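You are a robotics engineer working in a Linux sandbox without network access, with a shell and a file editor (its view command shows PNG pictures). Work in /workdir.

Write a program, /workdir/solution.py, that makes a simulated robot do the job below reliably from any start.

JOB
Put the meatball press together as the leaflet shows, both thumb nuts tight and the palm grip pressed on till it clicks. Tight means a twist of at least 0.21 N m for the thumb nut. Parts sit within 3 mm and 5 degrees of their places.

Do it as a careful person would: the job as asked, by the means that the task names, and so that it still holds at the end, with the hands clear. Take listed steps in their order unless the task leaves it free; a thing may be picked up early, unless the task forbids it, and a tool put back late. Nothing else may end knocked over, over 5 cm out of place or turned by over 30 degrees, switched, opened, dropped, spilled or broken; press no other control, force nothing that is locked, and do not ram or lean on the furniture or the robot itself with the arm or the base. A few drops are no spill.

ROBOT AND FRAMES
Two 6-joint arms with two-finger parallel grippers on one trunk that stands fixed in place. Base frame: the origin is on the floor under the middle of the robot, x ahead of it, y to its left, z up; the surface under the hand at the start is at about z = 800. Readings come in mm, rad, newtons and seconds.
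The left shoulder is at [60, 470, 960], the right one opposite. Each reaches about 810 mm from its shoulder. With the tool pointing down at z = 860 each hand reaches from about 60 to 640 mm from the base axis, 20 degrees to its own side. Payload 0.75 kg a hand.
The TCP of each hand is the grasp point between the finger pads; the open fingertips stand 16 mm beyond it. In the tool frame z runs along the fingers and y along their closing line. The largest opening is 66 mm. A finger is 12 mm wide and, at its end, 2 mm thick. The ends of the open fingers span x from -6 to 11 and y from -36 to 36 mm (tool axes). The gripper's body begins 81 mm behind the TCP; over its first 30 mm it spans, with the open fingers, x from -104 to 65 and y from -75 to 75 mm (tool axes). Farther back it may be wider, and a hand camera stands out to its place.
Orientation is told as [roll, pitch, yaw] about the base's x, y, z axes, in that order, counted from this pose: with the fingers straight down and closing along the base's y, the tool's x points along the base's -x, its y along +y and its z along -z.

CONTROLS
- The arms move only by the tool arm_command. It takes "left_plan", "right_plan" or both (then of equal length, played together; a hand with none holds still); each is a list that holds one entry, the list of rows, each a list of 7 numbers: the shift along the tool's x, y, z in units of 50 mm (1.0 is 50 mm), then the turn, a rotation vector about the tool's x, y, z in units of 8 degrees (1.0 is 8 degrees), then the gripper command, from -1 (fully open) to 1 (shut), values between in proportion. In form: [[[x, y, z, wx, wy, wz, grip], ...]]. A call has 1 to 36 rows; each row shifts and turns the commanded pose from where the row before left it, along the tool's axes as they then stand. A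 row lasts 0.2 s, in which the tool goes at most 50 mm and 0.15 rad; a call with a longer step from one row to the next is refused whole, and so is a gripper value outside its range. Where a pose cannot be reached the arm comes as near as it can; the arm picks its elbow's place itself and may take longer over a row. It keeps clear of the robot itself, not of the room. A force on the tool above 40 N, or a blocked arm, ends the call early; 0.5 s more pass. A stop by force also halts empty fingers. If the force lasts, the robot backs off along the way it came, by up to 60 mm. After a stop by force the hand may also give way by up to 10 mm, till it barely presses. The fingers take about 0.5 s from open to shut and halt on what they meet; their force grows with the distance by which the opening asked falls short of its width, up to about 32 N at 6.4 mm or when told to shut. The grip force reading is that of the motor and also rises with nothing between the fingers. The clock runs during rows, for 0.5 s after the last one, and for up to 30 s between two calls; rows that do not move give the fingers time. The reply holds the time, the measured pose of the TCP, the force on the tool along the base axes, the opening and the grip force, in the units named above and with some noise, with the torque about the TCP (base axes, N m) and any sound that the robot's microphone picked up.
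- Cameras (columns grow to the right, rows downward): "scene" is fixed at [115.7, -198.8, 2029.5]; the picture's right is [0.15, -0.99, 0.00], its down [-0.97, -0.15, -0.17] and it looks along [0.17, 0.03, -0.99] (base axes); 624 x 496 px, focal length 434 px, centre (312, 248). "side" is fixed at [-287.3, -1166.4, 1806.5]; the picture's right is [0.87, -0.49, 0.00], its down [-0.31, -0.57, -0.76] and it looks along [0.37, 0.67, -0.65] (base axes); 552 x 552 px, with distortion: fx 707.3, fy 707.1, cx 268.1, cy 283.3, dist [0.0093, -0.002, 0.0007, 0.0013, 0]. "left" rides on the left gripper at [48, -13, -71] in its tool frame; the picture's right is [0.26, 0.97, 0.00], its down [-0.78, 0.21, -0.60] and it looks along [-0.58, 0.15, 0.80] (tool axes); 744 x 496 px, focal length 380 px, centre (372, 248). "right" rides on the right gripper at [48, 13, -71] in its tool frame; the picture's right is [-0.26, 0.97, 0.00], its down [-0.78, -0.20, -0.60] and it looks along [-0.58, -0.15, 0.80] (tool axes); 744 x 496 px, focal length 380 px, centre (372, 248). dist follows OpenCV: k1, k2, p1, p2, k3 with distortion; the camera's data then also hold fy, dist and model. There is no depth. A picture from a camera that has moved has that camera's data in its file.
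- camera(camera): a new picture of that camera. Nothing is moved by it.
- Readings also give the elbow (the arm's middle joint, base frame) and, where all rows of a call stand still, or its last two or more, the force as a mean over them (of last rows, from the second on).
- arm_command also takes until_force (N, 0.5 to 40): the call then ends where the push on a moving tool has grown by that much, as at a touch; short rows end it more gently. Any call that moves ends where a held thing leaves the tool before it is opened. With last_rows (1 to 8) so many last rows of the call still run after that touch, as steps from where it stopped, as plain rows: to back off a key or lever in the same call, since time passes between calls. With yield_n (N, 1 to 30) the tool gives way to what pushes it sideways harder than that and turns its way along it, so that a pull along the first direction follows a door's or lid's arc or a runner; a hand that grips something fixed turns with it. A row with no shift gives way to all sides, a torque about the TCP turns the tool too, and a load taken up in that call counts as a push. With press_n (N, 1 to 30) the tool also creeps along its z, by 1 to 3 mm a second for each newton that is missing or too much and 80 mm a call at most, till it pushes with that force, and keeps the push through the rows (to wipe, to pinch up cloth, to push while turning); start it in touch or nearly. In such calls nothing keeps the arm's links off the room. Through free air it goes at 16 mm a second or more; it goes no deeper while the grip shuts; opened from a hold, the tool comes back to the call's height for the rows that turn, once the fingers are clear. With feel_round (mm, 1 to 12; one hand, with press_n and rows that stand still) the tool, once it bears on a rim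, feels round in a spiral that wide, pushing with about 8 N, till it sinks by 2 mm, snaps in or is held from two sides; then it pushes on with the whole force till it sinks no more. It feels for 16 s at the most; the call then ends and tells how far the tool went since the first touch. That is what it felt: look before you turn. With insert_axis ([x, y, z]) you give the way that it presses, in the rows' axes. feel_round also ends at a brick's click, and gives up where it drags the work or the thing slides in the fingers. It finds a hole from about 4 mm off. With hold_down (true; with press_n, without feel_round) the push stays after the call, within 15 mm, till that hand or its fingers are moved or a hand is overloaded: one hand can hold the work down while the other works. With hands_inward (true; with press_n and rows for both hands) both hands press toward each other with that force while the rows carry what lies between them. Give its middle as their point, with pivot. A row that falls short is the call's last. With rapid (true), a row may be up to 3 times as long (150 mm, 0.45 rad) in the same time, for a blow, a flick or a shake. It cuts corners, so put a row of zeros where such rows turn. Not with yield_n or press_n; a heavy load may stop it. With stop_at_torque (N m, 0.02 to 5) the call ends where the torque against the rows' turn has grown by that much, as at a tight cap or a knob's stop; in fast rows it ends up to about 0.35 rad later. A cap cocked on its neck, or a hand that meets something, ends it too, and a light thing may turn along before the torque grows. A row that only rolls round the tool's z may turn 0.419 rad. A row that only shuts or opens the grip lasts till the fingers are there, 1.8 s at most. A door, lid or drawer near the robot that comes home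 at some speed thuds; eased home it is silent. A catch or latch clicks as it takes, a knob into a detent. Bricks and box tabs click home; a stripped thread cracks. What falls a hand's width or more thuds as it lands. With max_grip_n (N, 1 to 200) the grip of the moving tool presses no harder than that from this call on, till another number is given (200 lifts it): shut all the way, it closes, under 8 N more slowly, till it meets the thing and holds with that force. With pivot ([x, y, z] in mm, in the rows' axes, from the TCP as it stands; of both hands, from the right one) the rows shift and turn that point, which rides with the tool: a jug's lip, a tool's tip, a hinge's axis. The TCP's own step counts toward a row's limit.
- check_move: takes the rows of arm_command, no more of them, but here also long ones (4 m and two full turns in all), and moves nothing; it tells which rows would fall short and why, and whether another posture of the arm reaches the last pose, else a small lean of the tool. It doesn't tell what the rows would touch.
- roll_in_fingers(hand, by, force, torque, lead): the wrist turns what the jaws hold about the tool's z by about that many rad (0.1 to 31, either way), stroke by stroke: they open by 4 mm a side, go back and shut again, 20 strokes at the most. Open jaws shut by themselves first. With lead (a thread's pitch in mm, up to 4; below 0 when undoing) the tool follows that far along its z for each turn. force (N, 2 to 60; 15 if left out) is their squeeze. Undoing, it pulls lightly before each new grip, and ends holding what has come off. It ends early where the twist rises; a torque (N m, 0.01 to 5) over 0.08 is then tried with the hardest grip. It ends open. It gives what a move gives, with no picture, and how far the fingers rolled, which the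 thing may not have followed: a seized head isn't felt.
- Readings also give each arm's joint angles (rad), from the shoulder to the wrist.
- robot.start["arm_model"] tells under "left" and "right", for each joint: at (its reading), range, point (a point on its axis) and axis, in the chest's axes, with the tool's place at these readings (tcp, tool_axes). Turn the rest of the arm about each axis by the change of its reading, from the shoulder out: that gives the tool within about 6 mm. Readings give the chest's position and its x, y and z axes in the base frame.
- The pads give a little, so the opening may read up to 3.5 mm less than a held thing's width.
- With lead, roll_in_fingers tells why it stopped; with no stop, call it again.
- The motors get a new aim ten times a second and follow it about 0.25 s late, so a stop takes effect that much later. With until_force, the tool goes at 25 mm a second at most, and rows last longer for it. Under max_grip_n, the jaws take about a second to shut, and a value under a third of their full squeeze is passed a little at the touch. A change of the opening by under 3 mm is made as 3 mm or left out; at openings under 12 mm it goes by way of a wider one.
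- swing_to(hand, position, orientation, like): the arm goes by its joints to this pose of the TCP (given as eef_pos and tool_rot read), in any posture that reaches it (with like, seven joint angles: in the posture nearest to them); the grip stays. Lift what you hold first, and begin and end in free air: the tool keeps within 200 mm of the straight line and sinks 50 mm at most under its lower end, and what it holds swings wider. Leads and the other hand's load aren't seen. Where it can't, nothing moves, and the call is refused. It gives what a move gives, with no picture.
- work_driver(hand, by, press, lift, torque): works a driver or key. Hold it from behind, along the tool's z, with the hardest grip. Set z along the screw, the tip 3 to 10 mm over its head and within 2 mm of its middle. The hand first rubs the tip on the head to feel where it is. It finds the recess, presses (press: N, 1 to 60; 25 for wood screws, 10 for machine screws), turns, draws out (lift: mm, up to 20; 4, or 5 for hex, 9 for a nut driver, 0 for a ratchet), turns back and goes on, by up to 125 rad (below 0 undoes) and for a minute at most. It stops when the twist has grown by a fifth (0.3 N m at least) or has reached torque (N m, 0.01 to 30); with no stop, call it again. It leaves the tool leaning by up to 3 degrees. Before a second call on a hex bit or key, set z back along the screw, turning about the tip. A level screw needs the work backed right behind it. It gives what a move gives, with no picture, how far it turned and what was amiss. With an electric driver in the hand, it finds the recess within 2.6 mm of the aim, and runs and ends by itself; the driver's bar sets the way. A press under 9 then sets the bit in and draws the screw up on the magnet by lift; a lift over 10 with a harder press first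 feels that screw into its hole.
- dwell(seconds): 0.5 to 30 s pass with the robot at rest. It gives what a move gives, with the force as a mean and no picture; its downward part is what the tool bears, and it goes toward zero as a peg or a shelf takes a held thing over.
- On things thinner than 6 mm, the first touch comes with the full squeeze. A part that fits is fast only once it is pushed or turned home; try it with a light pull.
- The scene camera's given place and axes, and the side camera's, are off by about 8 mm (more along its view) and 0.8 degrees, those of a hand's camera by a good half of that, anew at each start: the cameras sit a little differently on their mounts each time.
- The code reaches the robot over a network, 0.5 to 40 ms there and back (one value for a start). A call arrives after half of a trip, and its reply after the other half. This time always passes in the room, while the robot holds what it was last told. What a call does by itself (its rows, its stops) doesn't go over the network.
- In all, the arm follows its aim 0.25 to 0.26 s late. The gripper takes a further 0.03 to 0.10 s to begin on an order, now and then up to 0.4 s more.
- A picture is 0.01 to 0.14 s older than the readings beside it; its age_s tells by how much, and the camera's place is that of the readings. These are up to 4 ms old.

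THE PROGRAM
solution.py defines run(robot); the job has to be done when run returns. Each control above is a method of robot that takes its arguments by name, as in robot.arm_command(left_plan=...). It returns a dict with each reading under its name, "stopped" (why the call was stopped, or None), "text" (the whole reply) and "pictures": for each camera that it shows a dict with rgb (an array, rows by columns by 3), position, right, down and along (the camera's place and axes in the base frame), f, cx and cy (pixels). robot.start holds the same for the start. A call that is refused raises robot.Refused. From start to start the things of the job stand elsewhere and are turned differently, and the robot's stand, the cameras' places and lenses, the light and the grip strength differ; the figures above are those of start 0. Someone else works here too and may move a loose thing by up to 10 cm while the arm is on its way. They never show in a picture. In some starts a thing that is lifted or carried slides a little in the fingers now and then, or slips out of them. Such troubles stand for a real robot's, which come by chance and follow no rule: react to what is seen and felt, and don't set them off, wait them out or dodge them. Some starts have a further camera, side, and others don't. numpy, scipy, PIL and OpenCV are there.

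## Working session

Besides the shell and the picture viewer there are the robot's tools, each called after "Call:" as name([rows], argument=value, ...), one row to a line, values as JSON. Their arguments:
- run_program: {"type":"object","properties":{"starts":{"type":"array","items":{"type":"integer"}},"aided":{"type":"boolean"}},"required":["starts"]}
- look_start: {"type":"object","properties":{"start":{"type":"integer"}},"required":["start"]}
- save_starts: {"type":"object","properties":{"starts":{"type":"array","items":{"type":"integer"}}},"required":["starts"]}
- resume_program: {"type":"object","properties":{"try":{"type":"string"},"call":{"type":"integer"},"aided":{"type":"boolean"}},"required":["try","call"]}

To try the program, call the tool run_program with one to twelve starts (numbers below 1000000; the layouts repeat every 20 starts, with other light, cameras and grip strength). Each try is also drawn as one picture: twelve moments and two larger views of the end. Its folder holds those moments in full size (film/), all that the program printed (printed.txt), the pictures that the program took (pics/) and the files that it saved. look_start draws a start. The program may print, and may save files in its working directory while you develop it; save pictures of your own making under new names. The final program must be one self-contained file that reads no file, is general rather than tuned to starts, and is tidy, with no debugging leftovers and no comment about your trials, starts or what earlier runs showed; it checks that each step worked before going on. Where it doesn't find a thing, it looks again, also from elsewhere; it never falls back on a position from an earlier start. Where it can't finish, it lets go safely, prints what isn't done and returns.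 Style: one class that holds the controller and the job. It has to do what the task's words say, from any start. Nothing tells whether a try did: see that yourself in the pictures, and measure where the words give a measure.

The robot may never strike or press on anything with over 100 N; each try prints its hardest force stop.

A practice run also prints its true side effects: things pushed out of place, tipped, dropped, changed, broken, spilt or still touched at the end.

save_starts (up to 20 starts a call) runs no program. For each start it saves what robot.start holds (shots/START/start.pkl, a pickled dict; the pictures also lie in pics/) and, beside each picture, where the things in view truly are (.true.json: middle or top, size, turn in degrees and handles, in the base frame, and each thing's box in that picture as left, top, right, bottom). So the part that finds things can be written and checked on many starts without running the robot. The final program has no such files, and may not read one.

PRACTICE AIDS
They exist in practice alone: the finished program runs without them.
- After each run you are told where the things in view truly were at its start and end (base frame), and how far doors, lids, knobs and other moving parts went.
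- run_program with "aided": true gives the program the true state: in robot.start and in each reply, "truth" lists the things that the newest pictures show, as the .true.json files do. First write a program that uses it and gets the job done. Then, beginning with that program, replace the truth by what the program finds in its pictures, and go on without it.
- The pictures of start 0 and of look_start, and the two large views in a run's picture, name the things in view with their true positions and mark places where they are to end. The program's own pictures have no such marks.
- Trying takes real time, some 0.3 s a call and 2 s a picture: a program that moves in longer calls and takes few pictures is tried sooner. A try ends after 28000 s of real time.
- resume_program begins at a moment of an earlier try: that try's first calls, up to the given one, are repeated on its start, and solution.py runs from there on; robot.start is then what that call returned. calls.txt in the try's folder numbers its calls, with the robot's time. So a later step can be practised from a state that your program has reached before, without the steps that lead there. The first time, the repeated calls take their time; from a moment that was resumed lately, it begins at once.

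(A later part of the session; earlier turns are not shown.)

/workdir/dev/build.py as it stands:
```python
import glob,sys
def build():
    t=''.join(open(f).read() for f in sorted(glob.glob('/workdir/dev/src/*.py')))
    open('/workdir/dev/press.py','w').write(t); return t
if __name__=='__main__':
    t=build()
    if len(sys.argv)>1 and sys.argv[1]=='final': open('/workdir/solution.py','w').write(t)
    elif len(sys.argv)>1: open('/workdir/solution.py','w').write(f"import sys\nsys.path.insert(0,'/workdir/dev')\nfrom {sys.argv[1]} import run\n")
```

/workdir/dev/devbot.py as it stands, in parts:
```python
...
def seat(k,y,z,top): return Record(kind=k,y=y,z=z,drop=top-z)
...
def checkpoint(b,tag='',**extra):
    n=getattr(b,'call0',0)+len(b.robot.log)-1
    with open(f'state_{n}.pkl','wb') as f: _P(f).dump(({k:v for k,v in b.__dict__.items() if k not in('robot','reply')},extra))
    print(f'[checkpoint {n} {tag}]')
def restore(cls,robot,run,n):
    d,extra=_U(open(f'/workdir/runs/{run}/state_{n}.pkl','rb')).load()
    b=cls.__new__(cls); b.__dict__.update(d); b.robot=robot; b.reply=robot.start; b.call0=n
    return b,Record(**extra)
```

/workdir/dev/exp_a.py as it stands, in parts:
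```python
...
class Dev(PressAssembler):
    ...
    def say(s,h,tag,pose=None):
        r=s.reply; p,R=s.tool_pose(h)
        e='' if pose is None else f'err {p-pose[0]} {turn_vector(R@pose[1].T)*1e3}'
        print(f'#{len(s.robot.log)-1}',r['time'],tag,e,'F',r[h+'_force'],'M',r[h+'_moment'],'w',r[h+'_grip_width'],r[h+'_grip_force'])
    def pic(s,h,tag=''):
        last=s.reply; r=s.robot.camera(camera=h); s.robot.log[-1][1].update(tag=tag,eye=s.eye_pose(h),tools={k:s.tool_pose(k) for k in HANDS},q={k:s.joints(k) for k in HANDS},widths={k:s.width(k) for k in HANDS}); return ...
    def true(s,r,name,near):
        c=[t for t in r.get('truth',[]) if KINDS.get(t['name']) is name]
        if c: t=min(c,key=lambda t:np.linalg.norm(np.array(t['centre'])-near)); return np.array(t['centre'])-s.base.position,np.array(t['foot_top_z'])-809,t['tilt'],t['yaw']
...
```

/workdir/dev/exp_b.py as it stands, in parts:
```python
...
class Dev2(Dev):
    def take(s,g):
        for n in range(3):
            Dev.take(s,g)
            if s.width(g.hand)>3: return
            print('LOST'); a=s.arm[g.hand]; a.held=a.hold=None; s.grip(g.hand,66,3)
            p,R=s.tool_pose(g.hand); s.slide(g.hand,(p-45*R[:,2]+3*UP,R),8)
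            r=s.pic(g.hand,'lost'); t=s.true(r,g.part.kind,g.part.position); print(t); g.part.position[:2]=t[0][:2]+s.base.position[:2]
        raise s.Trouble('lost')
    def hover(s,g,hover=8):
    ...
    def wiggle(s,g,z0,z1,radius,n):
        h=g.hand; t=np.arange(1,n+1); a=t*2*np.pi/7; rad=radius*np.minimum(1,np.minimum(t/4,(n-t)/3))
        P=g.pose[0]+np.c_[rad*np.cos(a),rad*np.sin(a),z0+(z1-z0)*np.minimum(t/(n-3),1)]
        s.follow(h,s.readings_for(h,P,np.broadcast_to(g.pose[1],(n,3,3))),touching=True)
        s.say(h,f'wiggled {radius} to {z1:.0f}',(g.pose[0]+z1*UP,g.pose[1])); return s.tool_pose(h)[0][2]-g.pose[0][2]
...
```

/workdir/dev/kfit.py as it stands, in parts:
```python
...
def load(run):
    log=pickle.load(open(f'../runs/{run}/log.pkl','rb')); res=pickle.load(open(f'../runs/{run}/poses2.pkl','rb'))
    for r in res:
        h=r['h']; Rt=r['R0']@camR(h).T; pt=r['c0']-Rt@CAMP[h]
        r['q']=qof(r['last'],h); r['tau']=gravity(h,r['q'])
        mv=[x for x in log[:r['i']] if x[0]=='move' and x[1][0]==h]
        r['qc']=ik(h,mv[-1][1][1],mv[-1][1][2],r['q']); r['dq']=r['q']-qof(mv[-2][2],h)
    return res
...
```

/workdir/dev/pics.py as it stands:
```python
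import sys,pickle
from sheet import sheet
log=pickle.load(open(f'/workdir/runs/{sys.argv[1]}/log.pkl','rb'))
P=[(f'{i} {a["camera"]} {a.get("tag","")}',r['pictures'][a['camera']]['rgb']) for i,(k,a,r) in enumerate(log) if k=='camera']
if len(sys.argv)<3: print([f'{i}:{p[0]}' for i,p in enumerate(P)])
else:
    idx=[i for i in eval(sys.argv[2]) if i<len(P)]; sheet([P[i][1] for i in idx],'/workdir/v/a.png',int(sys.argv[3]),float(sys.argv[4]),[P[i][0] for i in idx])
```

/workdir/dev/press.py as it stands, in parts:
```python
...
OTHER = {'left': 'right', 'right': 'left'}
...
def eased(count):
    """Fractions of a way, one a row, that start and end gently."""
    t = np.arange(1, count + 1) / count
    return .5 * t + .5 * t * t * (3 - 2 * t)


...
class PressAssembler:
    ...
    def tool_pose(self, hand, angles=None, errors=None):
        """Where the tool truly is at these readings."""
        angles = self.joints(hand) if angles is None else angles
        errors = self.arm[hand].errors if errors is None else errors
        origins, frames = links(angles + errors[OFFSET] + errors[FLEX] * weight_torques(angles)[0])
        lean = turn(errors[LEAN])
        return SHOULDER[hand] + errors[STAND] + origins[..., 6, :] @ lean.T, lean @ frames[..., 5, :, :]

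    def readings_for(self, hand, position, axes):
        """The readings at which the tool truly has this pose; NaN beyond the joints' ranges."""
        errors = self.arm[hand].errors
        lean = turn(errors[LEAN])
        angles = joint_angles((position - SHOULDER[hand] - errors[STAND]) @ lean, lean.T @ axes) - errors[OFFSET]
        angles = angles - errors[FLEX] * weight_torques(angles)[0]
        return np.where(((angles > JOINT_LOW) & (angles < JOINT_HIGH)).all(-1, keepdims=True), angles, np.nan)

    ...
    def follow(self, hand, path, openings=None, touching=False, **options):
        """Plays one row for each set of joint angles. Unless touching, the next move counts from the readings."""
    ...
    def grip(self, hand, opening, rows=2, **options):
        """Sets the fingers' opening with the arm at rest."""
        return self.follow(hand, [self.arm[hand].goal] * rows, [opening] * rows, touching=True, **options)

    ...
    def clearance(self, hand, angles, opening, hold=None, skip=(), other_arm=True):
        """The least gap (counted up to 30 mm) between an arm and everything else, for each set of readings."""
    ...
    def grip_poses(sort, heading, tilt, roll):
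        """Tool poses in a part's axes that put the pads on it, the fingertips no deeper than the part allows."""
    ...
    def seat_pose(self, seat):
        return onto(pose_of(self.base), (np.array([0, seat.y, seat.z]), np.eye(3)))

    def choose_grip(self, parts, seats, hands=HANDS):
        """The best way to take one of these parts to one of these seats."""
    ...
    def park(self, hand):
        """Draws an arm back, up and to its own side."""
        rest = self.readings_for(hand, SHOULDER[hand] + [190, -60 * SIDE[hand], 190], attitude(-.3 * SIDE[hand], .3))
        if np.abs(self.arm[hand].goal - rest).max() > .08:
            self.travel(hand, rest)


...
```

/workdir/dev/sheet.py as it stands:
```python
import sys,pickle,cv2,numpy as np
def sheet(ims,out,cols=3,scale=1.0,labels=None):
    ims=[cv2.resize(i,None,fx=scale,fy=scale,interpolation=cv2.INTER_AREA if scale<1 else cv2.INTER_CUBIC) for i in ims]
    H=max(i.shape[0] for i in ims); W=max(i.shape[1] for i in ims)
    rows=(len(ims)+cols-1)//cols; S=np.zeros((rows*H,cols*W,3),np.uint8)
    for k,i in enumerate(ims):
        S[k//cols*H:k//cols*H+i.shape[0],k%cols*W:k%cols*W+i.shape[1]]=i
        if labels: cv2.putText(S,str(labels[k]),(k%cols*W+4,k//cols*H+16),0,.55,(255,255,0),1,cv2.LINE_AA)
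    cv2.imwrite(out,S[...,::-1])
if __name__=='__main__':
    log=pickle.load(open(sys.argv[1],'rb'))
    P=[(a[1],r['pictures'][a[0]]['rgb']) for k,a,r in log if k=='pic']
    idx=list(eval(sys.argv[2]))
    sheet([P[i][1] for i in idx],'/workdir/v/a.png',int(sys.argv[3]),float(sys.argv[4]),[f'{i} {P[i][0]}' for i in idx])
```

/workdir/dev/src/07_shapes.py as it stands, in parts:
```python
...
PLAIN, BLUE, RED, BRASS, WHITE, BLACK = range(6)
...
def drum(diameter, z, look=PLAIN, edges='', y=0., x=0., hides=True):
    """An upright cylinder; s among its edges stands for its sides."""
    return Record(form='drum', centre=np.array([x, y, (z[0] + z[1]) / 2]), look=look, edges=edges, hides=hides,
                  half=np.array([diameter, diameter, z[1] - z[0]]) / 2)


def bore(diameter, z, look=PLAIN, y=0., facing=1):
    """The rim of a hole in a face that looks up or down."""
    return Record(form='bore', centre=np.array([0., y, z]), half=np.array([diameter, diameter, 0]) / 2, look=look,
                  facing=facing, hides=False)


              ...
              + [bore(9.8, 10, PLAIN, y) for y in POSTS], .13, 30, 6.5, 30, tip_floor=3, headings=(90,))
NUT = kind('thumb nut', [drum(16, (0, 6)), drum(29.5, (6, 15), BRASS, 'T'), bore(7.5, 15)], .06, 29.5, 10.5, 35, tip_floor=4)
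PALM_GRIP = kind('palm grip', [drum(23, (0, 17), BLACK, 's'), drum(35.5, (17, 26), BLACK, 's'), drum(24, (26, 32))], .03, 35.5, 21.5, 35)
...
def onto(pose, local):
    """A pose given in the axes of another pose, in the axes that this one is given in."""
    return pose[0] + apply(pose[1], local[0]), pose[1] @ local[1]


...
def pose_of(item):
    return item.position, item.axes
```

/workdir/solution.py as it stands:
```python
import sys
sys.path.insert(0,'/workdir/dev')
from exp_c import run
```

```bash
cd /workdir/dev; grep -v "at grasp\|closed\|lifted\|place cost" ../runs/016_start8/printed.txt | cut -c1-140; python3 pics.py 016_start8
```

```text
[checkpoint 161 barrel]
== barrel right [-80.00  45.00   0.00] 0 3.1
#18 393.3 hover err [ 0.23 -0.41 -0.77] [-3.46 -0.32 -1.03] F [-3.2, -13.0, -3.9] M [0.15, -0.04, 0.14] w 46.2 30.5
  true (array([   0.00,    0.00,  143.00]), array([ 114.00,  172.00]), 0, 7.0)
[checkpoint 181 hover]
#21 398.4 wiggled 1.2 to -5 err [  0.28   3.39  11.91] [ 12.23 -16.43  14.14] F [-1.5, -3.4, 5.0] M [-0.02, 0.05, 0.12] w 46.2 30.1
#22 403.3 wiggled 2.5 to -5 err [  0.83   2.69  11.89] [ 11.35 -17.90  15.82] F [0.6, 0.0, 3.9] M [0.08, -0.05, 0.16] w 46.2 29.4
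#23 408.2 wiggled 4 to -5 err [-0.24  1.63  4.39] [ 6.82 -3.47  4.08] F [1.9, 5.0, -1.0] M [0.05, -0.03, 0.05] w 45.9 29.2
foot at [-0.08  1.97 99.40]
#25 410.5 open err [ 0.00  2.84  3.20] [11.60 -6.60  3.92] F [-0.5, 2.3, -3.1] M [-0.17, -0.03, -0.13] w 55.9 0.1
  true (array([ -1.00,   2.00, 129.00]), array([ 100.00,  158.00]), 0, 4.0) [([348.0, 12.0, 902.0], -90.0)]
[checkpoint 188 plunger]
== plunger left [-40.00  50.00   0.00] 0 2.8
#46 454.7 hover err [ 0.39 -0.49  0.55] [-0.68 -5.19  1.13] F [4.7, -5.0, -1.3] M [0.2, 0.14, -0.21] w 8.4 30.2
  true (array([  1.00,  -1.00, 221.00]), array([ 167.00,  275.00]), 0, 171.0)
[checkpoint 209 hover]
#49 459.8 wiggled 1.2 to 37 err [ 0.14 -1.61 12.91] [-28.37 -10.55  -2.53] F [4.7, -5.6, 2.6] M [-0.22, -0.12, 0.18] w 8.4 29.6
#50 464.7 wiggled 2.5 to 37 err [-0.26 -0.35  1.81] [-4.95 -4.52 -6.22] F [7.2, -7.7, 0.5] M [0.3, 0.17, -0.23] w 8.4 30.7
#51 466.6 down err [ 0.50 -0.30 -0.12] [-7.41 -3.78 -0.84] F [0.5, 1.1, 4.9] M [0.28, 0.16, -0.22] w 8.4 30.0
foot at [  0.87  -1.03 106.89]
#53 469.3 open err [ 0.17 -0.29  0.26] [-7.46 -3.42 -5.03] F [-3.4, 4.2, -1.5] M [-0.16, -0.13, 0.21] w 19.4 0.1
  true (array([   0.00,    0.00,  161.00]), array([ 107.00,  215.00]), 0, 173.0) [([348.0, 12.0, 902.0], -90.0)]
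[checkpoint 216 long spacer]
== long spacer right [ 30.00  50.00   0.00] -62.0 4.0
#80 517.9 hover err [ 0.15 -0.49  0.94] [ 6.16 -3.34 -1.66] F [3.2, 12.9, 2.3] M [-0.12, 0.14, -0.14] w 17.8 29.6
  true (array([  1.00, -62.00, 236.00]), array([ 196.00,  276.00]), 1, 108.0)
[checkpoint 243 hover]
#83 522.9 wiggled 1.2 to 93 err [-0.79 -0.30 -1.15] [-6.11  4.32  0.50] F [0.9, -1.0, 0.7] M [0.18, 0.11, 0.16] w 17.8 29.7
#84 526.2 down err [-0.49  0.49 -0.74] [-0.06 -9.02 12.02] F [-1.9, 0.2, 8.1] M [-0.19, 0.15, -0.21] w 17.8 30.5
foot at [  0.15 -61.49  79.28]
#86 528.5 open err [-0.72  0.15 -0.41] [-5.27 -8.93 16.50] F [3.4, 8.1, -1.2] M [-0.04, 0.03, -0.08] w 28.6 0.1
  true (array([  0.00, -62.00, 119.00]), array([  80.00,  159.00]), 0, 110.0) [([348.0, 12.0, 902.0], -90.0)]
[checkpoint 249 long spacer]
== long spacer right [ 40.00  50.00   0.00] 62.0 4.0
#103 562.0 hover err [-0.26  0.29  0.16] [-0.65  1.53  5.04] F [5.7, 21.2, 3.8] M [-0.16, 0.08, -0.1] w 17.8 29.7
  true (array([   0.00,   63.00,  235.00]), array([ 195.00,  274.00]), 0, -54.0)
[checkpoint 266 hover]
#106 567.0 wiggled 1.2 to 93 err [-0.14 -1.82  0.35] [ 3.15  1.33 -2.14] F [3.2, 14.0, 3.2] M [-0.05, 0.14, -0.13] w 17.8 29.7
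#107 570.4 down err [-0.56 -0.83  1.79] [  1.42 -10.18   6.13] F [-0.7, 3.0, 6.2] M [-0.25, 0.24, -0.17] w 17.3 30.1
foot at [  0.15  61.29  81.81]
#109 572.7 open err [-0.46 -1.39  4.15] [  0.86 -13.09   8.40] F [4.0, 16.3, -0.8] M [0.01, -0.01, -0.02] w 29.4 0.1
  true (array([   1.00,   62.00,  119.00]), array([  80.00,  159.00]), 0, -57.0) [([348.0, 12.0, 902.0], -90.0)]
[checkpoint 272 bridge bar]
== bridge bar left [ 270.00   30.00    0.00] 0 4.4
#135 615.5 hover err [ 0.47 -0.19 -0.69] [ 0.04 -2.45 -4.32] F [7.5, -9.8, 0.9] M [-0.13, -0.05, 0.02] w 29.7 29.9
  true (array([   1.00,    0.00,  227.00]), array([ 222.00,  232.00]), 0, -90.0)
[checkpoint 298 hover]
#138 620.5 wiggled 1.2 to 42 err [-1.08  1.31 -1.07] [ 4.20  4.06  1.56] F [3.3, -4.7, -2.9] M [-0.21, -0.04, 0.03] w 29.7 30.3
#139 622.5 down err [-0.12 -0.08 -0.47] [-13.70   1.45   4.67] F [3.7, -2.6, 12.4] M [0.3, 0.15, -0.12] w 29.7 29.7
foot at [ -0.14  -0.37 158.54]
#141 625.6 open err [-0.52  1.20 -0.73] [-10.36   2.69   9.93] F [1.5, -1.4, 1.9] M [0.12, 0.16, -0.1] w 39.7 0.1
  true (array([   0.00,    1.00,  164.00]), array([ 159.00,  169.00]), 0, -89.0) [([348.0, 12.0, 902.0], -90.0)]
[checkpoint 304 end]
['0:5 right pre barrel', '1:12 right held barrel', '2:19 left watch barrel', '3:20 right hover barrel', '4:27 left done barrel', '5:31 left pre plunger', '6:35 left held plunger', '7:47 right watch plunger', '8:48 left hover plunger', '9:55 right done plunger', '10:59 right pre long spacer', '11:70 right held long spacer', '12:81 left watch long spacer', '13:82 right hover long spacer', '14:88 left done long spacer', '15:92 right pre long spacer', '16:99 right held long spacer', '17:104 left watch long spacer', '18:105 right hover long spacer', '19:111 left done long spacer', '20:115 left pre bridge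 bar', '21:124 left held bridge bar', '22:136 right watch bridge bar', '23:137 left hover bridge bar', '24:143 right done bridge bar']
```

```bash
cd /workdir/dev; python3 - <<'E'
p='src/07_shapes.py'; t=open(p).read()
t=t.replace("[drum(16, (0, 6)), drum(29.5, (6, 15), BRASS, 'T'), bore(7.5, 15)], .06, 29.5, 10.5, 35, tip_floor=4)","[drum(17, (0, 5.5)), drum(29.5, (5.5, 15), BRASS, 'T'), bore(7.5, 15)], .06, 29.5, 10.5, 35, tip_floor=3.5)")
open(p,'w').write(t)
E
cat > exp_c.py <<'E'
from exp_b import *
@guarded
def run(robot):
    b,_=restore(Dev2,robot,'016_start8',304)
    g=b.choose_grip([t for t in b.things if t.kind is NUT and t.position[0]<400],[seat(NUT,-62,180,187)],['right']); print(g.hand,g.style,g.cost)
    b.take(g); h=g.hand
    b.hover(g,5); checkpoint(b,'hover',g=g)
    b.wiggle(g,9,-8,1.2,22); r=b.pic(h,'down'); print(b.true(r,NUT,b.seat_pose(g.seat)[0])); b.pic(OTHER[h],'down')
    print('foot at',onto(b.tool_pose(h),pose_of(b.arm[h].hold))[0]-b.base.position)
    checkpoint(b,'down',g=g)
E
python3 build.py exp_c
```

```text
(no output)
```

Call:
resume_program(try="016_start8", call=304, aided=true)

```text
start 8: the program ran to its end; ended at 666 s after 18 calls; force stops 0; side effects: press nut0 is still touched; picture: runs/017_start8/film.png
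truly, at the start (base frame, mm): catch cup middle [398.0, 358.0, 827.0], turned -90.0 degrees; cradle plate middle [410.0, 217.0, 824.0], turned -90.0 degrees; brass die middle [398.0, -138.0, 822.0], turned -90.0 degrees; seal ring middle [398.0, -223.0, 819.0], turned -90.0 degrees; press barrel middle [380.0, -330.0, 838.0], turned -73.0 degrees; press plunger middle [326.0, -131.0, 863.0], turned -149.0 degrees; bridge bar middle [334.0, 217.0, 822.0], turned -90.0 degrees; short spacer middle [267.0, -10.0, 835.0], turned -118.0 degrees; long spacer middle [258.0, 179.0, 848.0], turned -22.0 degrees; short spacer middle [292.0, 368.0, 835.0], turned 88.0 degrees; long spacer middle [267.0, 131.0, 848.0], turned 136.0 degrees; thumb nut middle [318.0, -285.0, 816.0], turned -173.0 degrees; thumb nut middle [465.0, -222.0, 810.0], turned 168.0 degrees; palm grip middle [264.0, -267.0, 825.0], turned 174.0 degrees; press base middle [348.0, 12.0, 902.0], turned -90.0 degrees; draining board middle [348.0, 12.0, 812.0], turned -90.0 degrees
truly, at the end (base frame, mm): catch cup middle [349.0, 11.0, 847.0], turned 26.0 degrees; cradle plate middle [348.0, 12.0, 888.0], turned -90.0 degrees; brass die middle [347.0, 12.0, 902.0], turned 140.0 degrees; seal ring middle [347.0, 12.0, 906.0], turned -78.0 degrees; press barrel middle [348.0, 12.0, 938.0], turned 6.0 degrees; press plunger middle [348.0, 12.0, 970.0], turned 176.0 degrees; bridge bar middle [347.0, 12.0, 973.0], turned -90.0 degrees; long spacer middle [348.0, 73.0, 928.0], turned -55.0 degrees; short spacer middle [348.0, -50.0, 855.0], turned -153.0 degrees; long spacer middle [348.0, -50.0, 928.0], turned 112.0 degrees; thumb nut middle [348.0, -50.0, 993.0], turned -92.0 degrees; thumb nut middle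 [465.0, -222.0, 810.0], turned 168.0 degrees; palm grip middle [264.0, -267.0, 825.0], turned 174.0 degrees; press base middle [348.0, 12.0, 902.0], turned -90.0 degrees; draining board middle [348.0, 12.0, 812.0], turned -90.0 degrees; light key middle [592.0, 22.0, 828.0], slid to -0.0 (shut 0.0, open 1.0)
truly, parts that move: light key slides from 0 (shut) to 1 (open) mm: -0 at the start, -0 to -0 on the way, -0 at the end; tare key slides from 0 (shut) to 1 (open) mm: -0 at the start, -0 to -0 on the way, -0 at the end; power key slides from 0 (shut) to 1 (open) mm: -0 at the start, -0 to -0 on the way, -0 at the end
right [-40.00  35.00   0.00] 4.698604337443658
#6 644.9 at grasp err [ 0.74  0.67  0.47] [ 1.80 -0.80 -2.20] F [2.6, 3.2, -1.0] M [0.22, 0.07, 0.03] w 43.5 0.0
#7 646.8 closed err [ 0.88 -0.63  0.84] [-2.60 -3.48 -3.08] F [1.3, 2.4, 0.8] M [0.1, -0.05, 0.12] w 28.9 30.1
#9 648.8 lifted  F [0.9, -0.4, -7.5] M [0.17, -0.05, 0.17] w 28.9 30.3
place cost 0.9651917069177286 heading 49.84439872257681
#13 661.3 hover err [ 0.25  0.28  0.91] [ 5.96 -0.63  1.19] F [6.2, 10.6, 0.4] M [-0.2, 0.08, -0.01] w 28.9 30.1
  true (array([  1.00, -61.00, 200.00]), array([ 193.00,  208.00]), 0, -83.0)
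[checkpoint 319 hover]
#16 666.3 wiggled 1.2 to -8 err [ 0.25 -0.04  4.36] [ 7.27 -8.83 -1.70] F [0.0, 0.0, -2.9] M [0.38, -0.11, 0.06] w 27.8 26.9
(array([  0.00, -62.00, 184.00]), array([ 176.00,  191.00]), 0, -92.0)
foot at [  0.44 -61.88 176.37]
[checkpoint 322 down]
```

```bash
cd /workdir/dev; python3 pics.py 017_start8 'range(9)' 3 0.8
```

```text
(no output)
```

View /workdir/v/a.png

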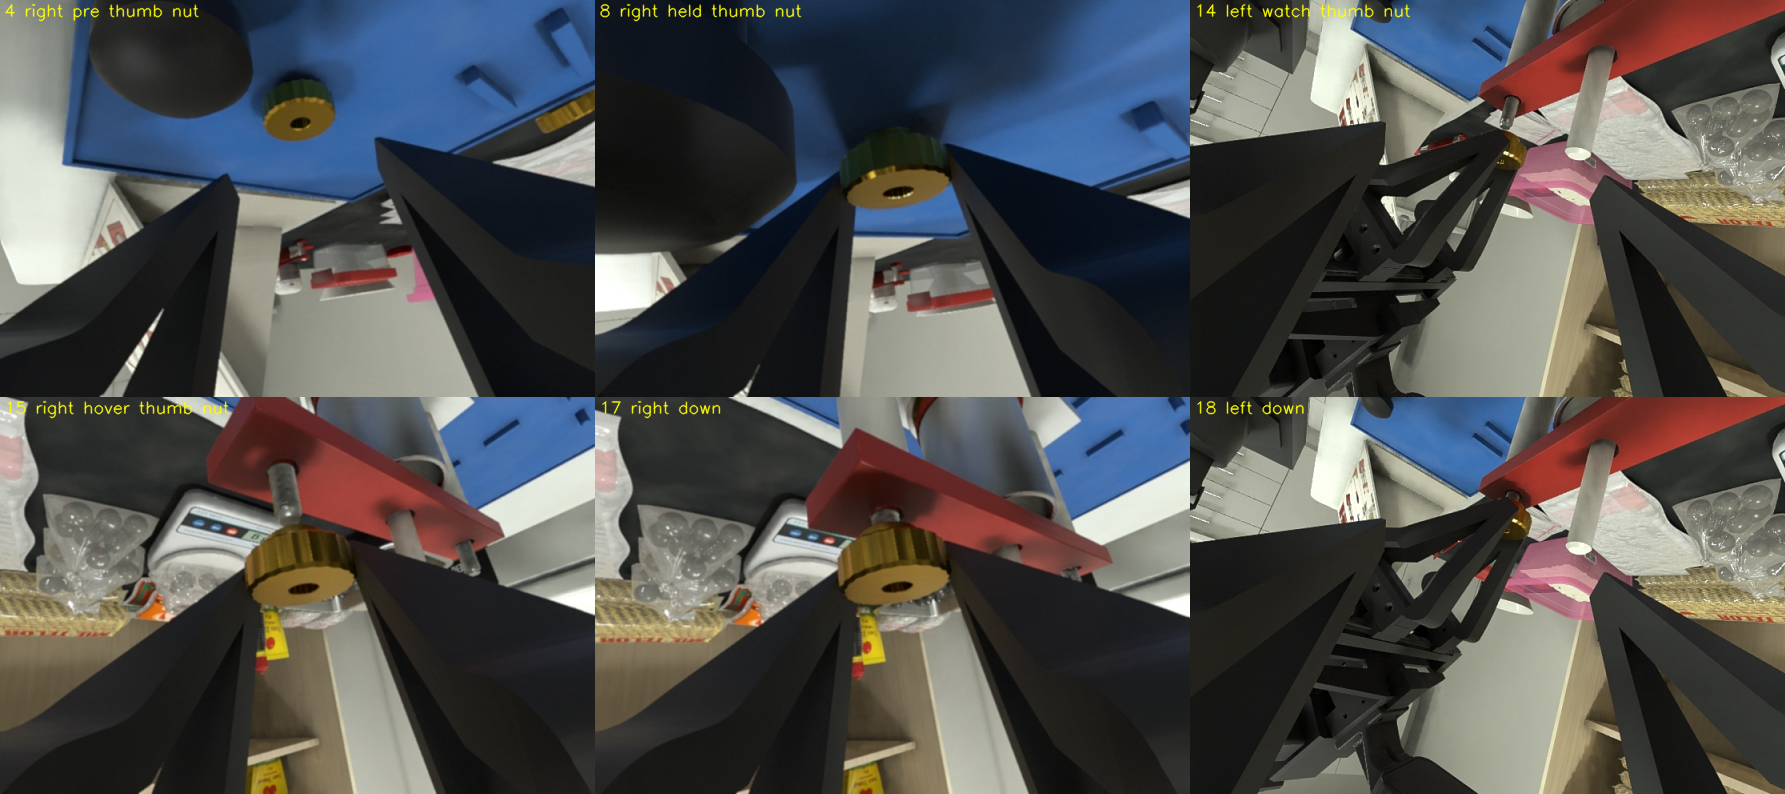

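```bash
cd /workdir/dev; cat > exp_n.py <<'E'
from exp_b import *
class Dev3(Dev2):
    def nutpose(s,y,z,heading,tilt=35):
        heading=np.radians(heading); z=np.broadcast_to(z,heading.shape)
        p,R=s.grip_poses(NUT,heading,np.full(heading.shape,np.radians(tilt)),np.zeros(heading.shape))
        return p+s.base.position+np.stack([0*z,0*z+y,z],-1),R
    def arc(s,h,y,z0,z1,a0,a1,rate=6.,**k):
        t=eased(int(abs(a1-a0)/rate)+1); t=np.r_[t,1]
        return s.follow(h,s.readings_for(h,*s.nutpose(y,z0+t*(z1-z0),a0+t*(a1-a0))),touching=True,**k)
    def nut(s,h,y):
        return s.true(s.pic(h,'nut'),NUT,s.base.position+[0,y,180])
    def sayn(s,h,tag,y,z,a):
        p,R=s.nutpose(y,np.array(z),np.array(a)); s.say(h,tag,(p,R))
@guarded
def run(robot):
    b,e=restore(Dev3,robot,'017_start8',322); h='right'; y=-62; z=176
    arm=b.arm[h]; arm.held=arm.hold=None; e.g.part.position=b.base.position+[0,y,z]; e.g.part.fitted=True
    H=np.arange(-60,150,10.); print(b.clearance(h,b.readings_for(h,*b.nutpose(y,np.array(169.),H)),40,skip=[e.g.part],other_arm=False))
    a=50.
    for i in range(14):
        b.arc(h,y,z-1,z-1.3,a,-10.); b.sayn(h,'turned',y,z,-10.)
        t=b.nut(h,y); print('   nut',t); z=float(t[1][0])
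        checkpoint(b,'turned',z=z)
        b.grip(h,39,2); b.arc(h,y,z,z,-10.,110.); b.sayn(h,'back',y,z,110.); b.grip(h,0,4); a=110.; b.sayn(h,'shut',y,z,110.)
E
python3 build.py exp_n
```

```text
(no output)
```

Call:
resume_program(try="017_start8", call=322, aided=true)

```text
start 8: the program ran to its end; ended at 841 s after 70 calls; force stops 0; side effects: press nut0 is still touched; picture: runs/018_start8/film.png
truly, at the start (base frame, mm): catch cup middle [398.0, 358.0, 827.0], turned -90.0 degrees; cradle plate middle [410.0, 217.0, 824.0], turned -90.0 degrees; brass die middle [398.0, -138.0, 822.0], turned -90.0 degrees; seal ring middle [398.0, -223.0, 819.0], turned -90.0 degrees; press barrel middle [380.0, -330.0, 838.0], turned -73.0 degrees; press plunger middle [326.0, -131.0, 863.0], turned -149.0 degrees; bridge bar middle [334.0, 217.0, 822.0], turned -90.0 degrees; short spacer middle [267.0, -10.0, 835.0], turned -118.0 degrees; long spacer middle [258.0, 179.0, 848.0], turned -22.0 degrees; short spacer middle [292.0, 368.0, 835.0], turned 88.0 degrees; long spacer middle [267.0, 131.0, 848.0], turned 136.0 degrees; thumb nut middle [318.0, -285.0, 816.0], turned -173.0 degrees; thumb nut middle [465.0, -222.0, 810.0], turned 168.0 degrees; palm grip middle [264.0, -267.0, 825.0], turned 174.0 degrees; press base middle [348.0, 12.0, 902.0], turned -90.0 degrees; draining board middle [348.0, 12.0, 812.0], turned -90.0 degrees
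truly, at the end (base frame, mm): catch cup middle [339.0, 0.0, 847.0], turned 36.0 degrees; cradle plate middle [338.0, 0.0, 888.0], turned -80.0 degrees; brass die middle [337.0, -1.0, 902.0], turned 150.0 degrees; seal ring middle [337.0, -1.0, 906.0], turned -68.0 degrees; press barrel middle [338.0, -1.0, 938.0], turned 16.0 degrees; press plunger middle [337.0, 1.0, 970.0], turned -175.0 degrees; bridge bar middle [337.0, 2.0, 973.0], turned -81.0 degrees; long spacer middle [327.0, 63.0, 928.0], turned -45.0 degrees; short spacer middle [349.0, -61.0, 855.0], turned -144.0 degrees; long spacer middle [348.0, -59.0, 928.0], turned 121.0 degrees; thumb nut middle [348.0, -60.0, 987.0], turned 148.0 degrees; thumb nut middle [465.0, -222.0, 810.0], turned 168.0 degrees; palm grip middle [264.0, -267.0, 825.0], turned 174.0 degrees; press base middle [338.0, 1.0, 902.0], turned -80.0 degrees; draining board middle [348.0, 12.0, 812.0], turned -90.0 degrees; light key middle [592.0, 22.0, 828.0], slid to -0.0 (shut 0.0, open 1.0)
truly, parts that move: light key slides from 0 (shut) to 1 (open) mm: -0 at the start, -0 to -0 on the way, -0 at the end
t 364 turned]
#44 776.2 back err [-1.85 -2.96 -2.03] [-4.08  4.39  1.55] F [-8.4, -6.6, -2.4] M [-0.01, -0.2, -0.12] w 39.4 0.0
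#45 777.8 shut err [-2.34 -2.71 -1.82] [-6.68  8.89  7.25] F [-8.4, -7.9, 0.0] M [0.17, -0.22, -0.12] w 27.5 29.6
#46 782.7 turned err [  9.11 -12.03  -2.09] [-12.34  -0.23 -24.19] F [-3.7, -21.7, 0.9] M [1.91, -0.05, 1.31] w 26.7 29.6
   nut (array([  0.00, -72.00, 180.00]), array([ 172.00,  188.00]), 0, -110.0)
[checkpoint 369 turned]
#49 788.8 back err [-1.71 -2.88 -1.43] [-7.59  1.22  2.43] F [-8.2, -7.2, -1.8] M [-0.01, -0.21, -0.12] w 38.6 0.0
#50 790.4 shut err [-2.07 -2.56 -1.47] [-8.52  3.93  8.66] F [-8.2, -8.6, 1.1] M [0.12, -0.27, -0.18] w 27.8 29.8
#51 795.3 turned err [  7.58 -12.09  -1.93] [ -3.13   4.59 -31.86] F [-5.9, -22.7, 0.1] M [1.93, -0.12, 1.2] w 27.8 30.2
   nut (array([  0.00, -72.00, 180.00]), array([ 172.00,  187.00]), 0, 129.0)
[checkpoint 374 turned]
#54 801.4 back err [-1.54 -4.26 -1.21] [-7.42  2.16  1.60] F [-8.8, -6.1, -1.8] M [-0.01, -0.2, -0.11] w 38.6 0.0
#55 803.1 shut err [-1.74 -3.48 -1.38] [-7.83  6.38  4.67] F [-8.9, -7.7, 0.1] M [0.07, -0.16, -0.11] w 28.1 30.5
#56 808.1 turned err [  7.51 -12.32  -2.26] [ -9.94   4.51 -30.15] F [-4.6, -21.4, -0.1] M [2.04, -0.14, 1.3] w 27.8 30.3
   nut (array([  0.00, -72.00, 179.00]), array([ 172.00,  187.00]), 0, 16.0)
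[checkpoint 379 turned]
#59 814.2 back err [-2.82 -3.84 -1.73] [-8.94 -0.25 -3.05] F [-8.3, -7.3, -2.2] M [0.01, -0.22, -0.05] w 38.6 0.1
#60 815.7 shut err [-1.85 -3.45 -1.48] [-7.55  0.77  0.86] F [-8.0, -7.4, 0.4] M [0.13, -0.24, -0.16] w 27.8 30.1
#61 820.7 turned err [  9.26 -12.70  -2.66] [-12.76   2.06 -20.69] F [-3.2, -20.2, -1.2] M [1.79, -0.2, 1.33] w 26.7 30.0
   nut (array([  0.00, -72.00, 179.00]), array([ 171.00,  186.00]), 0, -98.0)
[checkpoint 384 turned]
#64 826.8 back err [-2.41 -3.74 -0.95] [-6.08  6.36  0.89] F [-7.9, -6.9, -3.0] M [0.02, -0.23, -0.15] w 38.6 0.0
#65 828.3 shut err [-2.30 -3.62 -0.82] [-5.60  5.45  1.79] F [-6.2, -5.8, 0.6] M [-0.01, -0.16, -0.09] w 27.8 30.0
#66 833.2 turned err [  8.00 -12.79  -1.03] [ -7.65   0.99 -23.11] F [-2.8, -20.3, -0.2] M [1.98, -0.1, 1.3] w 27.3 29.8
   nut (array([  1.00, -73.00, 178.00]), array([ 171.00,  186.00]), 0, 141.0)
[checkpoint 389 turned]
#69 839.4 back err [-2.57 -4.57 -1.34] [-7.97 -0.34 -0.71] F [-8.4, -7.3, -2.8] M [0.0, -0.2, -0.11] w 39.4 0.0
#70 840.9 shut err [-1.98 -4.25 -1.32] [-8.06  0.56  1.20] F [-6.5, -5.8, 0.2] M [0.12, -0.27, -0.14] w 27.8 29.5
```

```bash
cd /workdir/dev; cat ../runs/018_start8/printed.txt | cut -c1-160
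```

```text
[-100.00   -6.23   -2.58    3.45    3.45    3.45    3.45    3.45    3.45    3.45    3.45    3.49    4.25    5.32    6.16    6.57    6.16    5.32    4.25    3.49
#1 669.4 turned err [ 2.12 -6.30  0.86] [-11.08   1.57  -0.54] F [-9.2, -23.4, 1.4] M [1.59, 0.01, 1.16] w 27.8 26.6
   nut (array([  0.00, -68.00, 184.00]), array([ 176.00,  191.00]), 0, -152.0)
[checkpoint 324 turned]
#4 675.5 back err [ 0.00 -1.41 -2.55] [-4.13  2.88 -1.05] F [-8.3, -6.4, -1.7] M [-0.03, -0.23, -0.06] w 38.9 0.0
#5 677.0 shut err [-1.35 -1.15 -2.47] [-5.70  7.93  3.71] F [-7.5, -6.7, 0.5] M [0.09, -0.13, -0.14] w 28.1 29.6
#6 681.9 turned err [ 5.80 -9.82 -3.39] [-19.25   8.57 -10.05] F [-8.2, -24.7, 0.1] M [1.75, -0.17, 1.29] w 27.5 30.4
   nut (array([  0.00, -71.00, 183.00]), array([ 176.00,  191.00]), 0, 92.0)
[checkpoint 329 turned]
#9 688.1 back err [-0.76 -1.57 -2.08] [-5.82  1.13 -2.75] F [-7.8, -7.3, -2.6] M [0.06, -0.21, -0.11] w 38.6 0.1
#10 689.8 shut err [-2.07 -1.45 -2.27] [-8.48  6.92  7.25] F [-7.9, -7.1, 0.2] M [0.14, -0.15, -0.13] w 27.5 30.0
#11 694.8 turned err [  7.53 -10.03  -2.90] [-12.73   3.68 -21.75] F [-4.1, -16.0, 0.2] M [0.32, 0.06, 0.16] w 27.3 30.2
   nut (array([  0.00, -70.00, 183.00]), array([ 175.00,  190.00]), 0, -20.0)
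[checkpoint 334 turned]
#14 700.9 back err [-0.03 -1.69 -1.80] [-5.07 -1.33 -1.86] F [-8.1, -6.4, -2.2] M [-0.01, -0.19, -0.15] w 39.4 0.0
#15 702.4 shut err [-2.56 -1.25 -1.65] [-7.25  4.21  5.16] F [-8.6, -6.7, -0.3] M [0.04, -0.09, -0.08] w 27.3 30.3
#16 707.4 turned err [  9.88 -10.89  -2.80] [-15.77   4.30 -15.05] F [-5.6, -22.0, 0.0] M [1.89, -0.21, 1.4] w 26.2 30.1
   nut (array([  0.00, -71.00, 182.00]), array([ 175.00,  190.00]), 0, -133.0)
[checkpoint 339 turned]
#19 713.5 back err [-0.93 -2.41 -1.60] [-5.96 -0.63 -1.33] F [-7.9, -7.5, -2.0] M [0.05, -0.2, -0.1] w 39.2 0.2
#20 715.0 shut err [-2.72 -1.96 -1.73] [-9.00  7.03  6.08] F [-9.8, -10.5, 0.0] M [0.18, -0.25, -0.16] w 27.5 30.0
#21 719.9 turned err [  7.99 -10.94  -1.98] [ -9.46   2.67 -25.52] F [-5.8, -24.3, -0.2] M [2.04, 0.03, 1.37] w 27.5 29.8
   nut (array([  0.00, -71.00, 182.00]), array([ 174.00,  190.00]), 0, 103.0)
[checkpoint 344 turned]
#24 726.1 back err [-0.85 -1.50 -1.34] [-6.50 -0.33  0.03] F [-7.4, -6.8, -2.7] M [0.04, -0.24, -0.14] w 38.6 0.0
#25 727.6 shut err [-1.97 -1.35 -1.61] [-7.78  4.58  5.49] F [-8.9, -7.6, 0.2] M [0.07, -0.2, -0.17] w 27.5 29.6
#26 732.5 turned err [  7.34 -10.14  -2.04] [ -9.71   0.37 -18.92] F [-4.9, -16.3, -0.4] M [0.33, 0.06, 0.15] w 27.5 30.0
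   nut (array([  0.00, -71.00, 182.00]), array([ 174.00,  189.00]), 0, -17.0)
[checkpoint 349 turned]
#29 738.7 back err [-0.85 -1.77 -1.28] [-11.53   2.56  -1.70] F [-7.9, -7.0, -1.8] M [0.04, -0.24, -0.1] w 38.6 0.0
#30 740.2 shut err [-2.09 -1.67 -1.26] [-11.10   4.26   5.05] F [-6.2, -6.0, 0.1] M [-0.05, -0.24, -0.17] w 27.8 29.4
#31 745.1 turned err [  7.66 -10.95  -1.80] [ -9.02   3.26 -32.55] F [-7.2, -23.8, 0.7] M [2.02, -0.31, 1.38] w 27.8 29.4
   nut (array([  0.00, -71.00, 181.00]), array([ 174.00,  189.00]), 0, -122.0)
[checkpoint 354 turned]
#34 751.2 back err [-1.57 -2.57 -1.57] [-6.26  3.27  1.20] F [-7.5, -7.3, -3.2] M [-0.03, -0.23, -0.1] w 38.6 0.0
#35 752.8 shut err [-1.84 -2.35 -1.62] [-7.54  4.61  8.44] F [-9.3, -8.3, 0.2] M [0.14, -0.28, -0.13] w 27.8 30.1
#36 757.7 turned err [  7.78 -11.92  -2.40] [ -6.96   6.42 -31.76] F [-7.0, -22.6, -0.3] M [1.92, -0.12, 1.19] w 27.5 30.1
   nut (array([  0.00, -72.00, 181.00]), array([ 173.00,  188.00]), 0, 123.0)
[checkpoint 359 turned]
#39 763.6 back err [-2.16 -2.91 -1.76] [-6.51  2.41  0.61] F [-7.3, -7.5, -2.1] M [-0.01, -0.22, -0.12] w 39.4 0.2
#40 765.2 shut err [-2.08 -2.41 -1.47] [-8.26  5.28  5.28] F [-8.0, -8.1, -0.6] M [0.11, -0.2, -0.14] w 27.8 30.5
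#41 770.1 turned err [  9.76 -11.85  -2.71] [-12.07   1.52 -17.00] F [-3.5, -19.7, -0.2] M [1.81, -0.12, 1.31] w 26.5 30.1
   nut (array([  0.00, -72.00, 180.00]), array([ 173.00,  188.00]), 0, 10.0)
[checkpoint 364 turned]
#44 776.2 back err [-1.85 -2.96 -2.03] [-4.08  4.39  1.55] F [-8.4, -6.6, -2.4] M [-0.01, -0.2, -0.12] w 39.4 0.0
#45 777.8 shut err [-2.34 -2.71 -1.82] [-6.68  8.89  7.25] F [-8.4, -7.9, 0.0] M [0.17, -0.22, -0.12] w 27.5 29.6
#46 782.7 turned err [  9.11 -12.03  -2.09] [-12.34  -0.23 -24.19] F [-3.7, -21.7, 0.9] M [1.91, -0.05, 1.31] w 26.7 29.6
   nut (array([  0.00, -72.00, 180.00]), array([ 172.00,  188.00]), 0, -110.0)
[checkpoint 369 turned]
#49 788.8 back err [-1.71 -2.88 -1.43] [-7.59  1.22  2.43] F [-8.2, -7.2, -1.8] M [-0.01, -0.21, -0.12] w 38.6 0.0
#50 790.4 shut err [-2.07 -2.56 -1.47] [-8.52  3.93  8.66] F [-8.2, -8.6, 1.1] M [0.12, -0.27, -0.18] w 27.8 29.8
#51 795.3 turned err [  7.58 -12.09  -1.93] [ -3.13   4.59 -31.86] F [-5.9, -22.7, 0.1] M [1.93, -0.12, 1.2] w 27.8 30.2
   nut (array([  0.00, -72.00, 180.00]), array([ 172.00,  187.00]), 0, 129.0)
[checkpoint 374 turned]
#54 801.4 back err [-1.54 -4.26 -1.21] [-7.42  2.16  1.60] F [-8.8, -6.1, -1.8] M [-0.01, -0.2, -0.11] w 38.6 0.0
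#55 803.1 shut err [-1.74 -3.48 -1.38] [-7.83  6.38  4.67] F [-8.9, -7.7, 0.1] M [0.07, -0.16, -0.11] w 28.1 30.5
#56 808.1 turned err [  7.51 -12.32  -2.26] [ -9.94   4.51 -30.15] F [-4.6, -21.4, -0.1] M [2.04, -0.14, 1.3] w 27.8 30.3
   nut (array([  0.00, -72.00, 179.00]), array([ 172.00,  187.00]), 0, 16.0)
[checkpoint 379 turned]
#59 814.2 back err [-2.82 -3.84 -1.73] [-8.94 -0.25 -3.05] F [-8.3, -7.3, -2.2] M [0.01, -0.22, -0.05] w 38.6 0.1
#60 815.7 shut err [-1.85 -3.45 -1.48] [-7.55  0.77  0.86] F [-8.0, -7.4, 0.4] M [0.13, -0.24, -0.16] w 27.8 30.1
#61 820.7 turned err [  9.26 -12.70  -2.66] [-12.76   2.06 -20.69] F [-3.2, -20.2, -1.2] M [1.79, -0.2, 1.33] w 26.7 30.0
   nut (array([  0.00, -72.00, 179.00]), array([ 171.00,  186.00]), 0, -98.0)
[checkpoint 384 turned]
#64 826.8 back err [-2.41 -3.74 -0.95] [-6.08  6.36  0.89] F [-7.9, -6.9, -3.0] M [0.02, -0.23, -0.15] w 38.6 0.0
#65 828.3 shut err [-2.30 -3.62 -0.82] [-5.60  5.45  1.79] F [-6.2, -5.8, 0.6] M [-0.01, -0.16, -0.09] w 27.8 30.0
#66 833.2 turned err [  8.00 -12.79  -1.03] [ -7.65   0.99 -23.11] F [-2.8, -20.3, -0.2] M [1.98, -0.1, 1.3] w 27.3 29.8
   nut (array([  1.00, -73.00, 178.00]), array([ 171.00,  186.00]), 0, 141.0)
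[checkpoint 389 turned]
#69 839.4 back err [-2.57 -4.57 -1.34] [-7.97 -0.34 -0.71] F [-8.4, -7.3, -2.8] M [0.0, -0.2, -0.11] w 39.4 0.0
#70 840.9 shut err [-1.98 -4.25 -1.32] [-8.06  0.56  1.20] F [-6.5, -5.8, 0.2] M [0.12, -0.27, -0.14] w 27.8 29.5
```

```bash
cd /workdir/dev; python3 pics.py 018_start8 '[0,6]' 2 1; python3 - <<'E'
import pickle
log=pickle.load(open('/workdir/runs/018_start8/log.pkl','rb'))
for i in range(0,9): print(i,log[i][0],[(t['centre'],t['yaw']) for t in log[i][2].get('truth',[]) if t['name']=='thumb nut'], log[i][2].get('left_eef_pos'),log[i][2].get('left_force'))
E
```

```text
0 start [([348.0, -50.0, 993.0], -92.0), ([465.0, -222.0, 810.0], 168.0)] [309.0, 27.7, 1055.8] [-3.6, 5.2, -0.3]
1 arm_command [([348.0, -56.0, 993.0], -152.0), ([465.0, -222.0, 810.0], 168.0)] [343.5, 52.1, 1056.2] [2.4, 21.4, 4.1]
2 camera [([348.0, -56.0, 993.0], -152.0), ([465.0, -222.0, 810.0], 168.0)] None None
3 arm_command [([348.0, -56.0, 993.0], -152.0), ([465.0, -222.0, 810.0], 168.0)] [344.4, 51.4, 1054.4] [4.1, 16.1, 0.5]
4 arm_command [([348.0, -56.0, 993.0], -152.0), ([465.0, -222.0, 810.0], 168.0)] [309.1, 27.4, 1055.8] [-2.8, 4.7, -0.6]
5 arm_command [([348.0, -56.0, 993.0], -152.0), ([465.0, -222.0, 810.0], 168.0)] [309.0, 27.2, 1055.9] [-3.3, 3.4, -0.1]
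6 arm_command [([348.0, -59.0, 992.0], 92.0), ([465.0, -222.0, 810.0], 168.0)] [341.5, 50.1, 1054.3] [3.1, 19.7, 3.7]
7 camera [([348.0, -59.0, 992.0], 92.0), ([465.0, -222.0, 810.0], 168.0)] None None
8 arm_command [([348.0, -59.0, 992.0], 92.0), ([465.0, -222.0, 810.0], 168.0)] [342.2, 49.9, 1054.8] [4.4, 16.0, 1.0]
```

View /workdir/runs/018_start8/film.png

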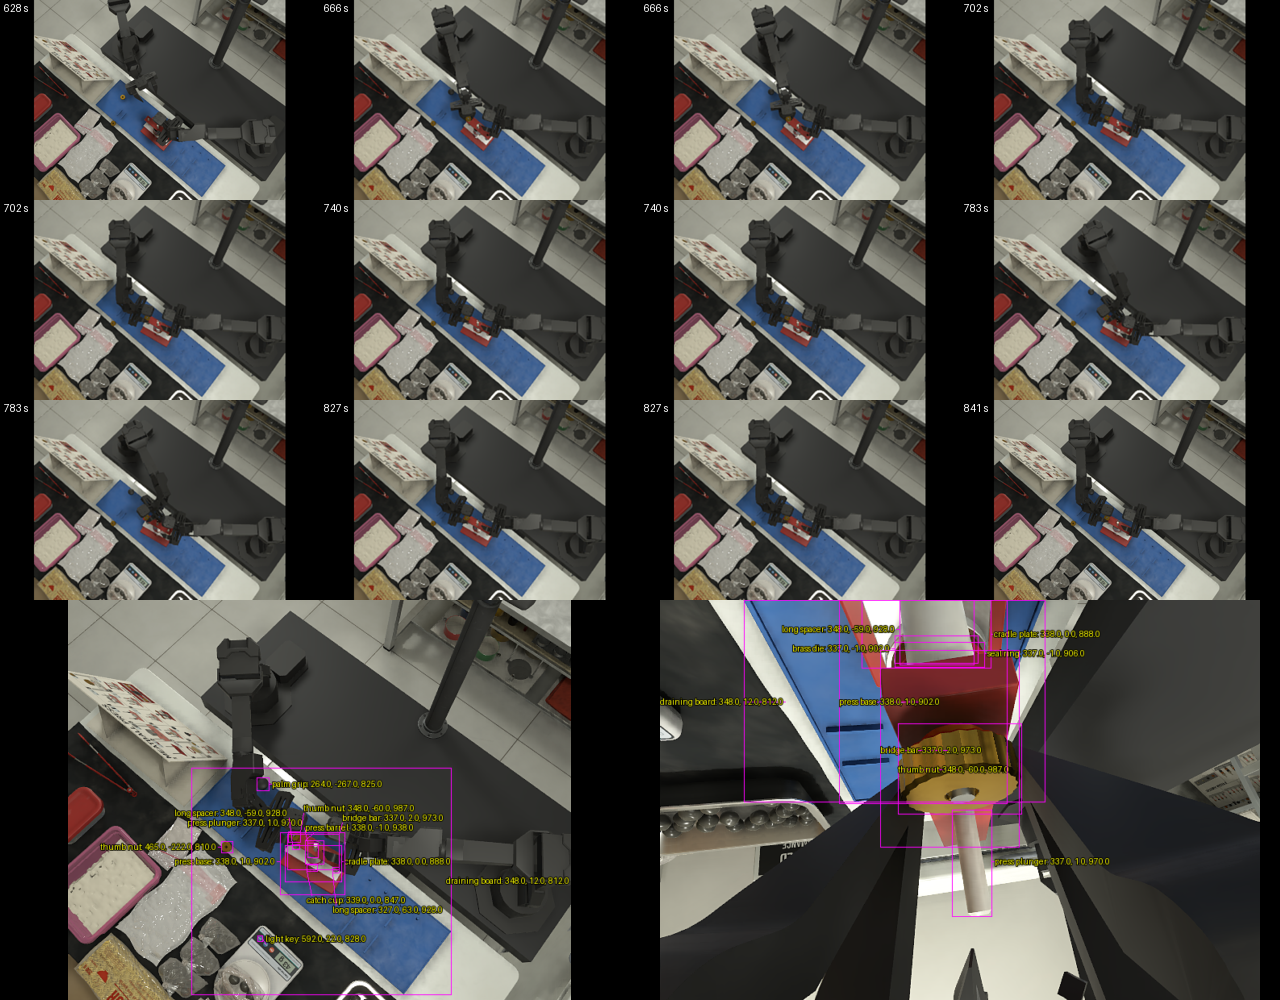

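```bash
cd /workdir/dev; python3 - <<'E'
t=open('exp_n.py').read()
t=t[:t.index('@guarded')].replace("return s.true(s.pic(h,'nut'),NUT,s.base.position+[0,y,180])","return s.true(s.reply,NUT,s.base.position+[0,y,180]),[(t['centre'][:2],t['yaw']) for t in s.reply['truth'] if t['name']=='press base']")
t+='''@guarded
def run(robot):
    b,e=restore(Dev3,robot,'017_start8',322); h='right'; y=-62; z=176
    arm=b.arm[h]; arm.held=arm.hold=None; e.g.part.position=b.base.position+[0,y,z]; e.g.part.fitted=True
    b.park('left')
    a=50.
    for i in range(21):
        b.arc(h,y,z-.5,z-1,a,-10.); b.sayn(h,'turned',y,z,-10.)
        t=b.nut(h,y); print('   nut',t); z=float(t[0][1][0])
        b.grip(h,39,2); b.arc(h,y,z,z,-10.,110.); b.grip(h,0,4); a=110.; b.sayn(h,'shut',y,z,110.); print('   nut',b.nut(h,y))
        checkpoint(b,'shut',z=z)
'''
open('exp_n.py','w').write(t)
E
```

```text
(no output)
```

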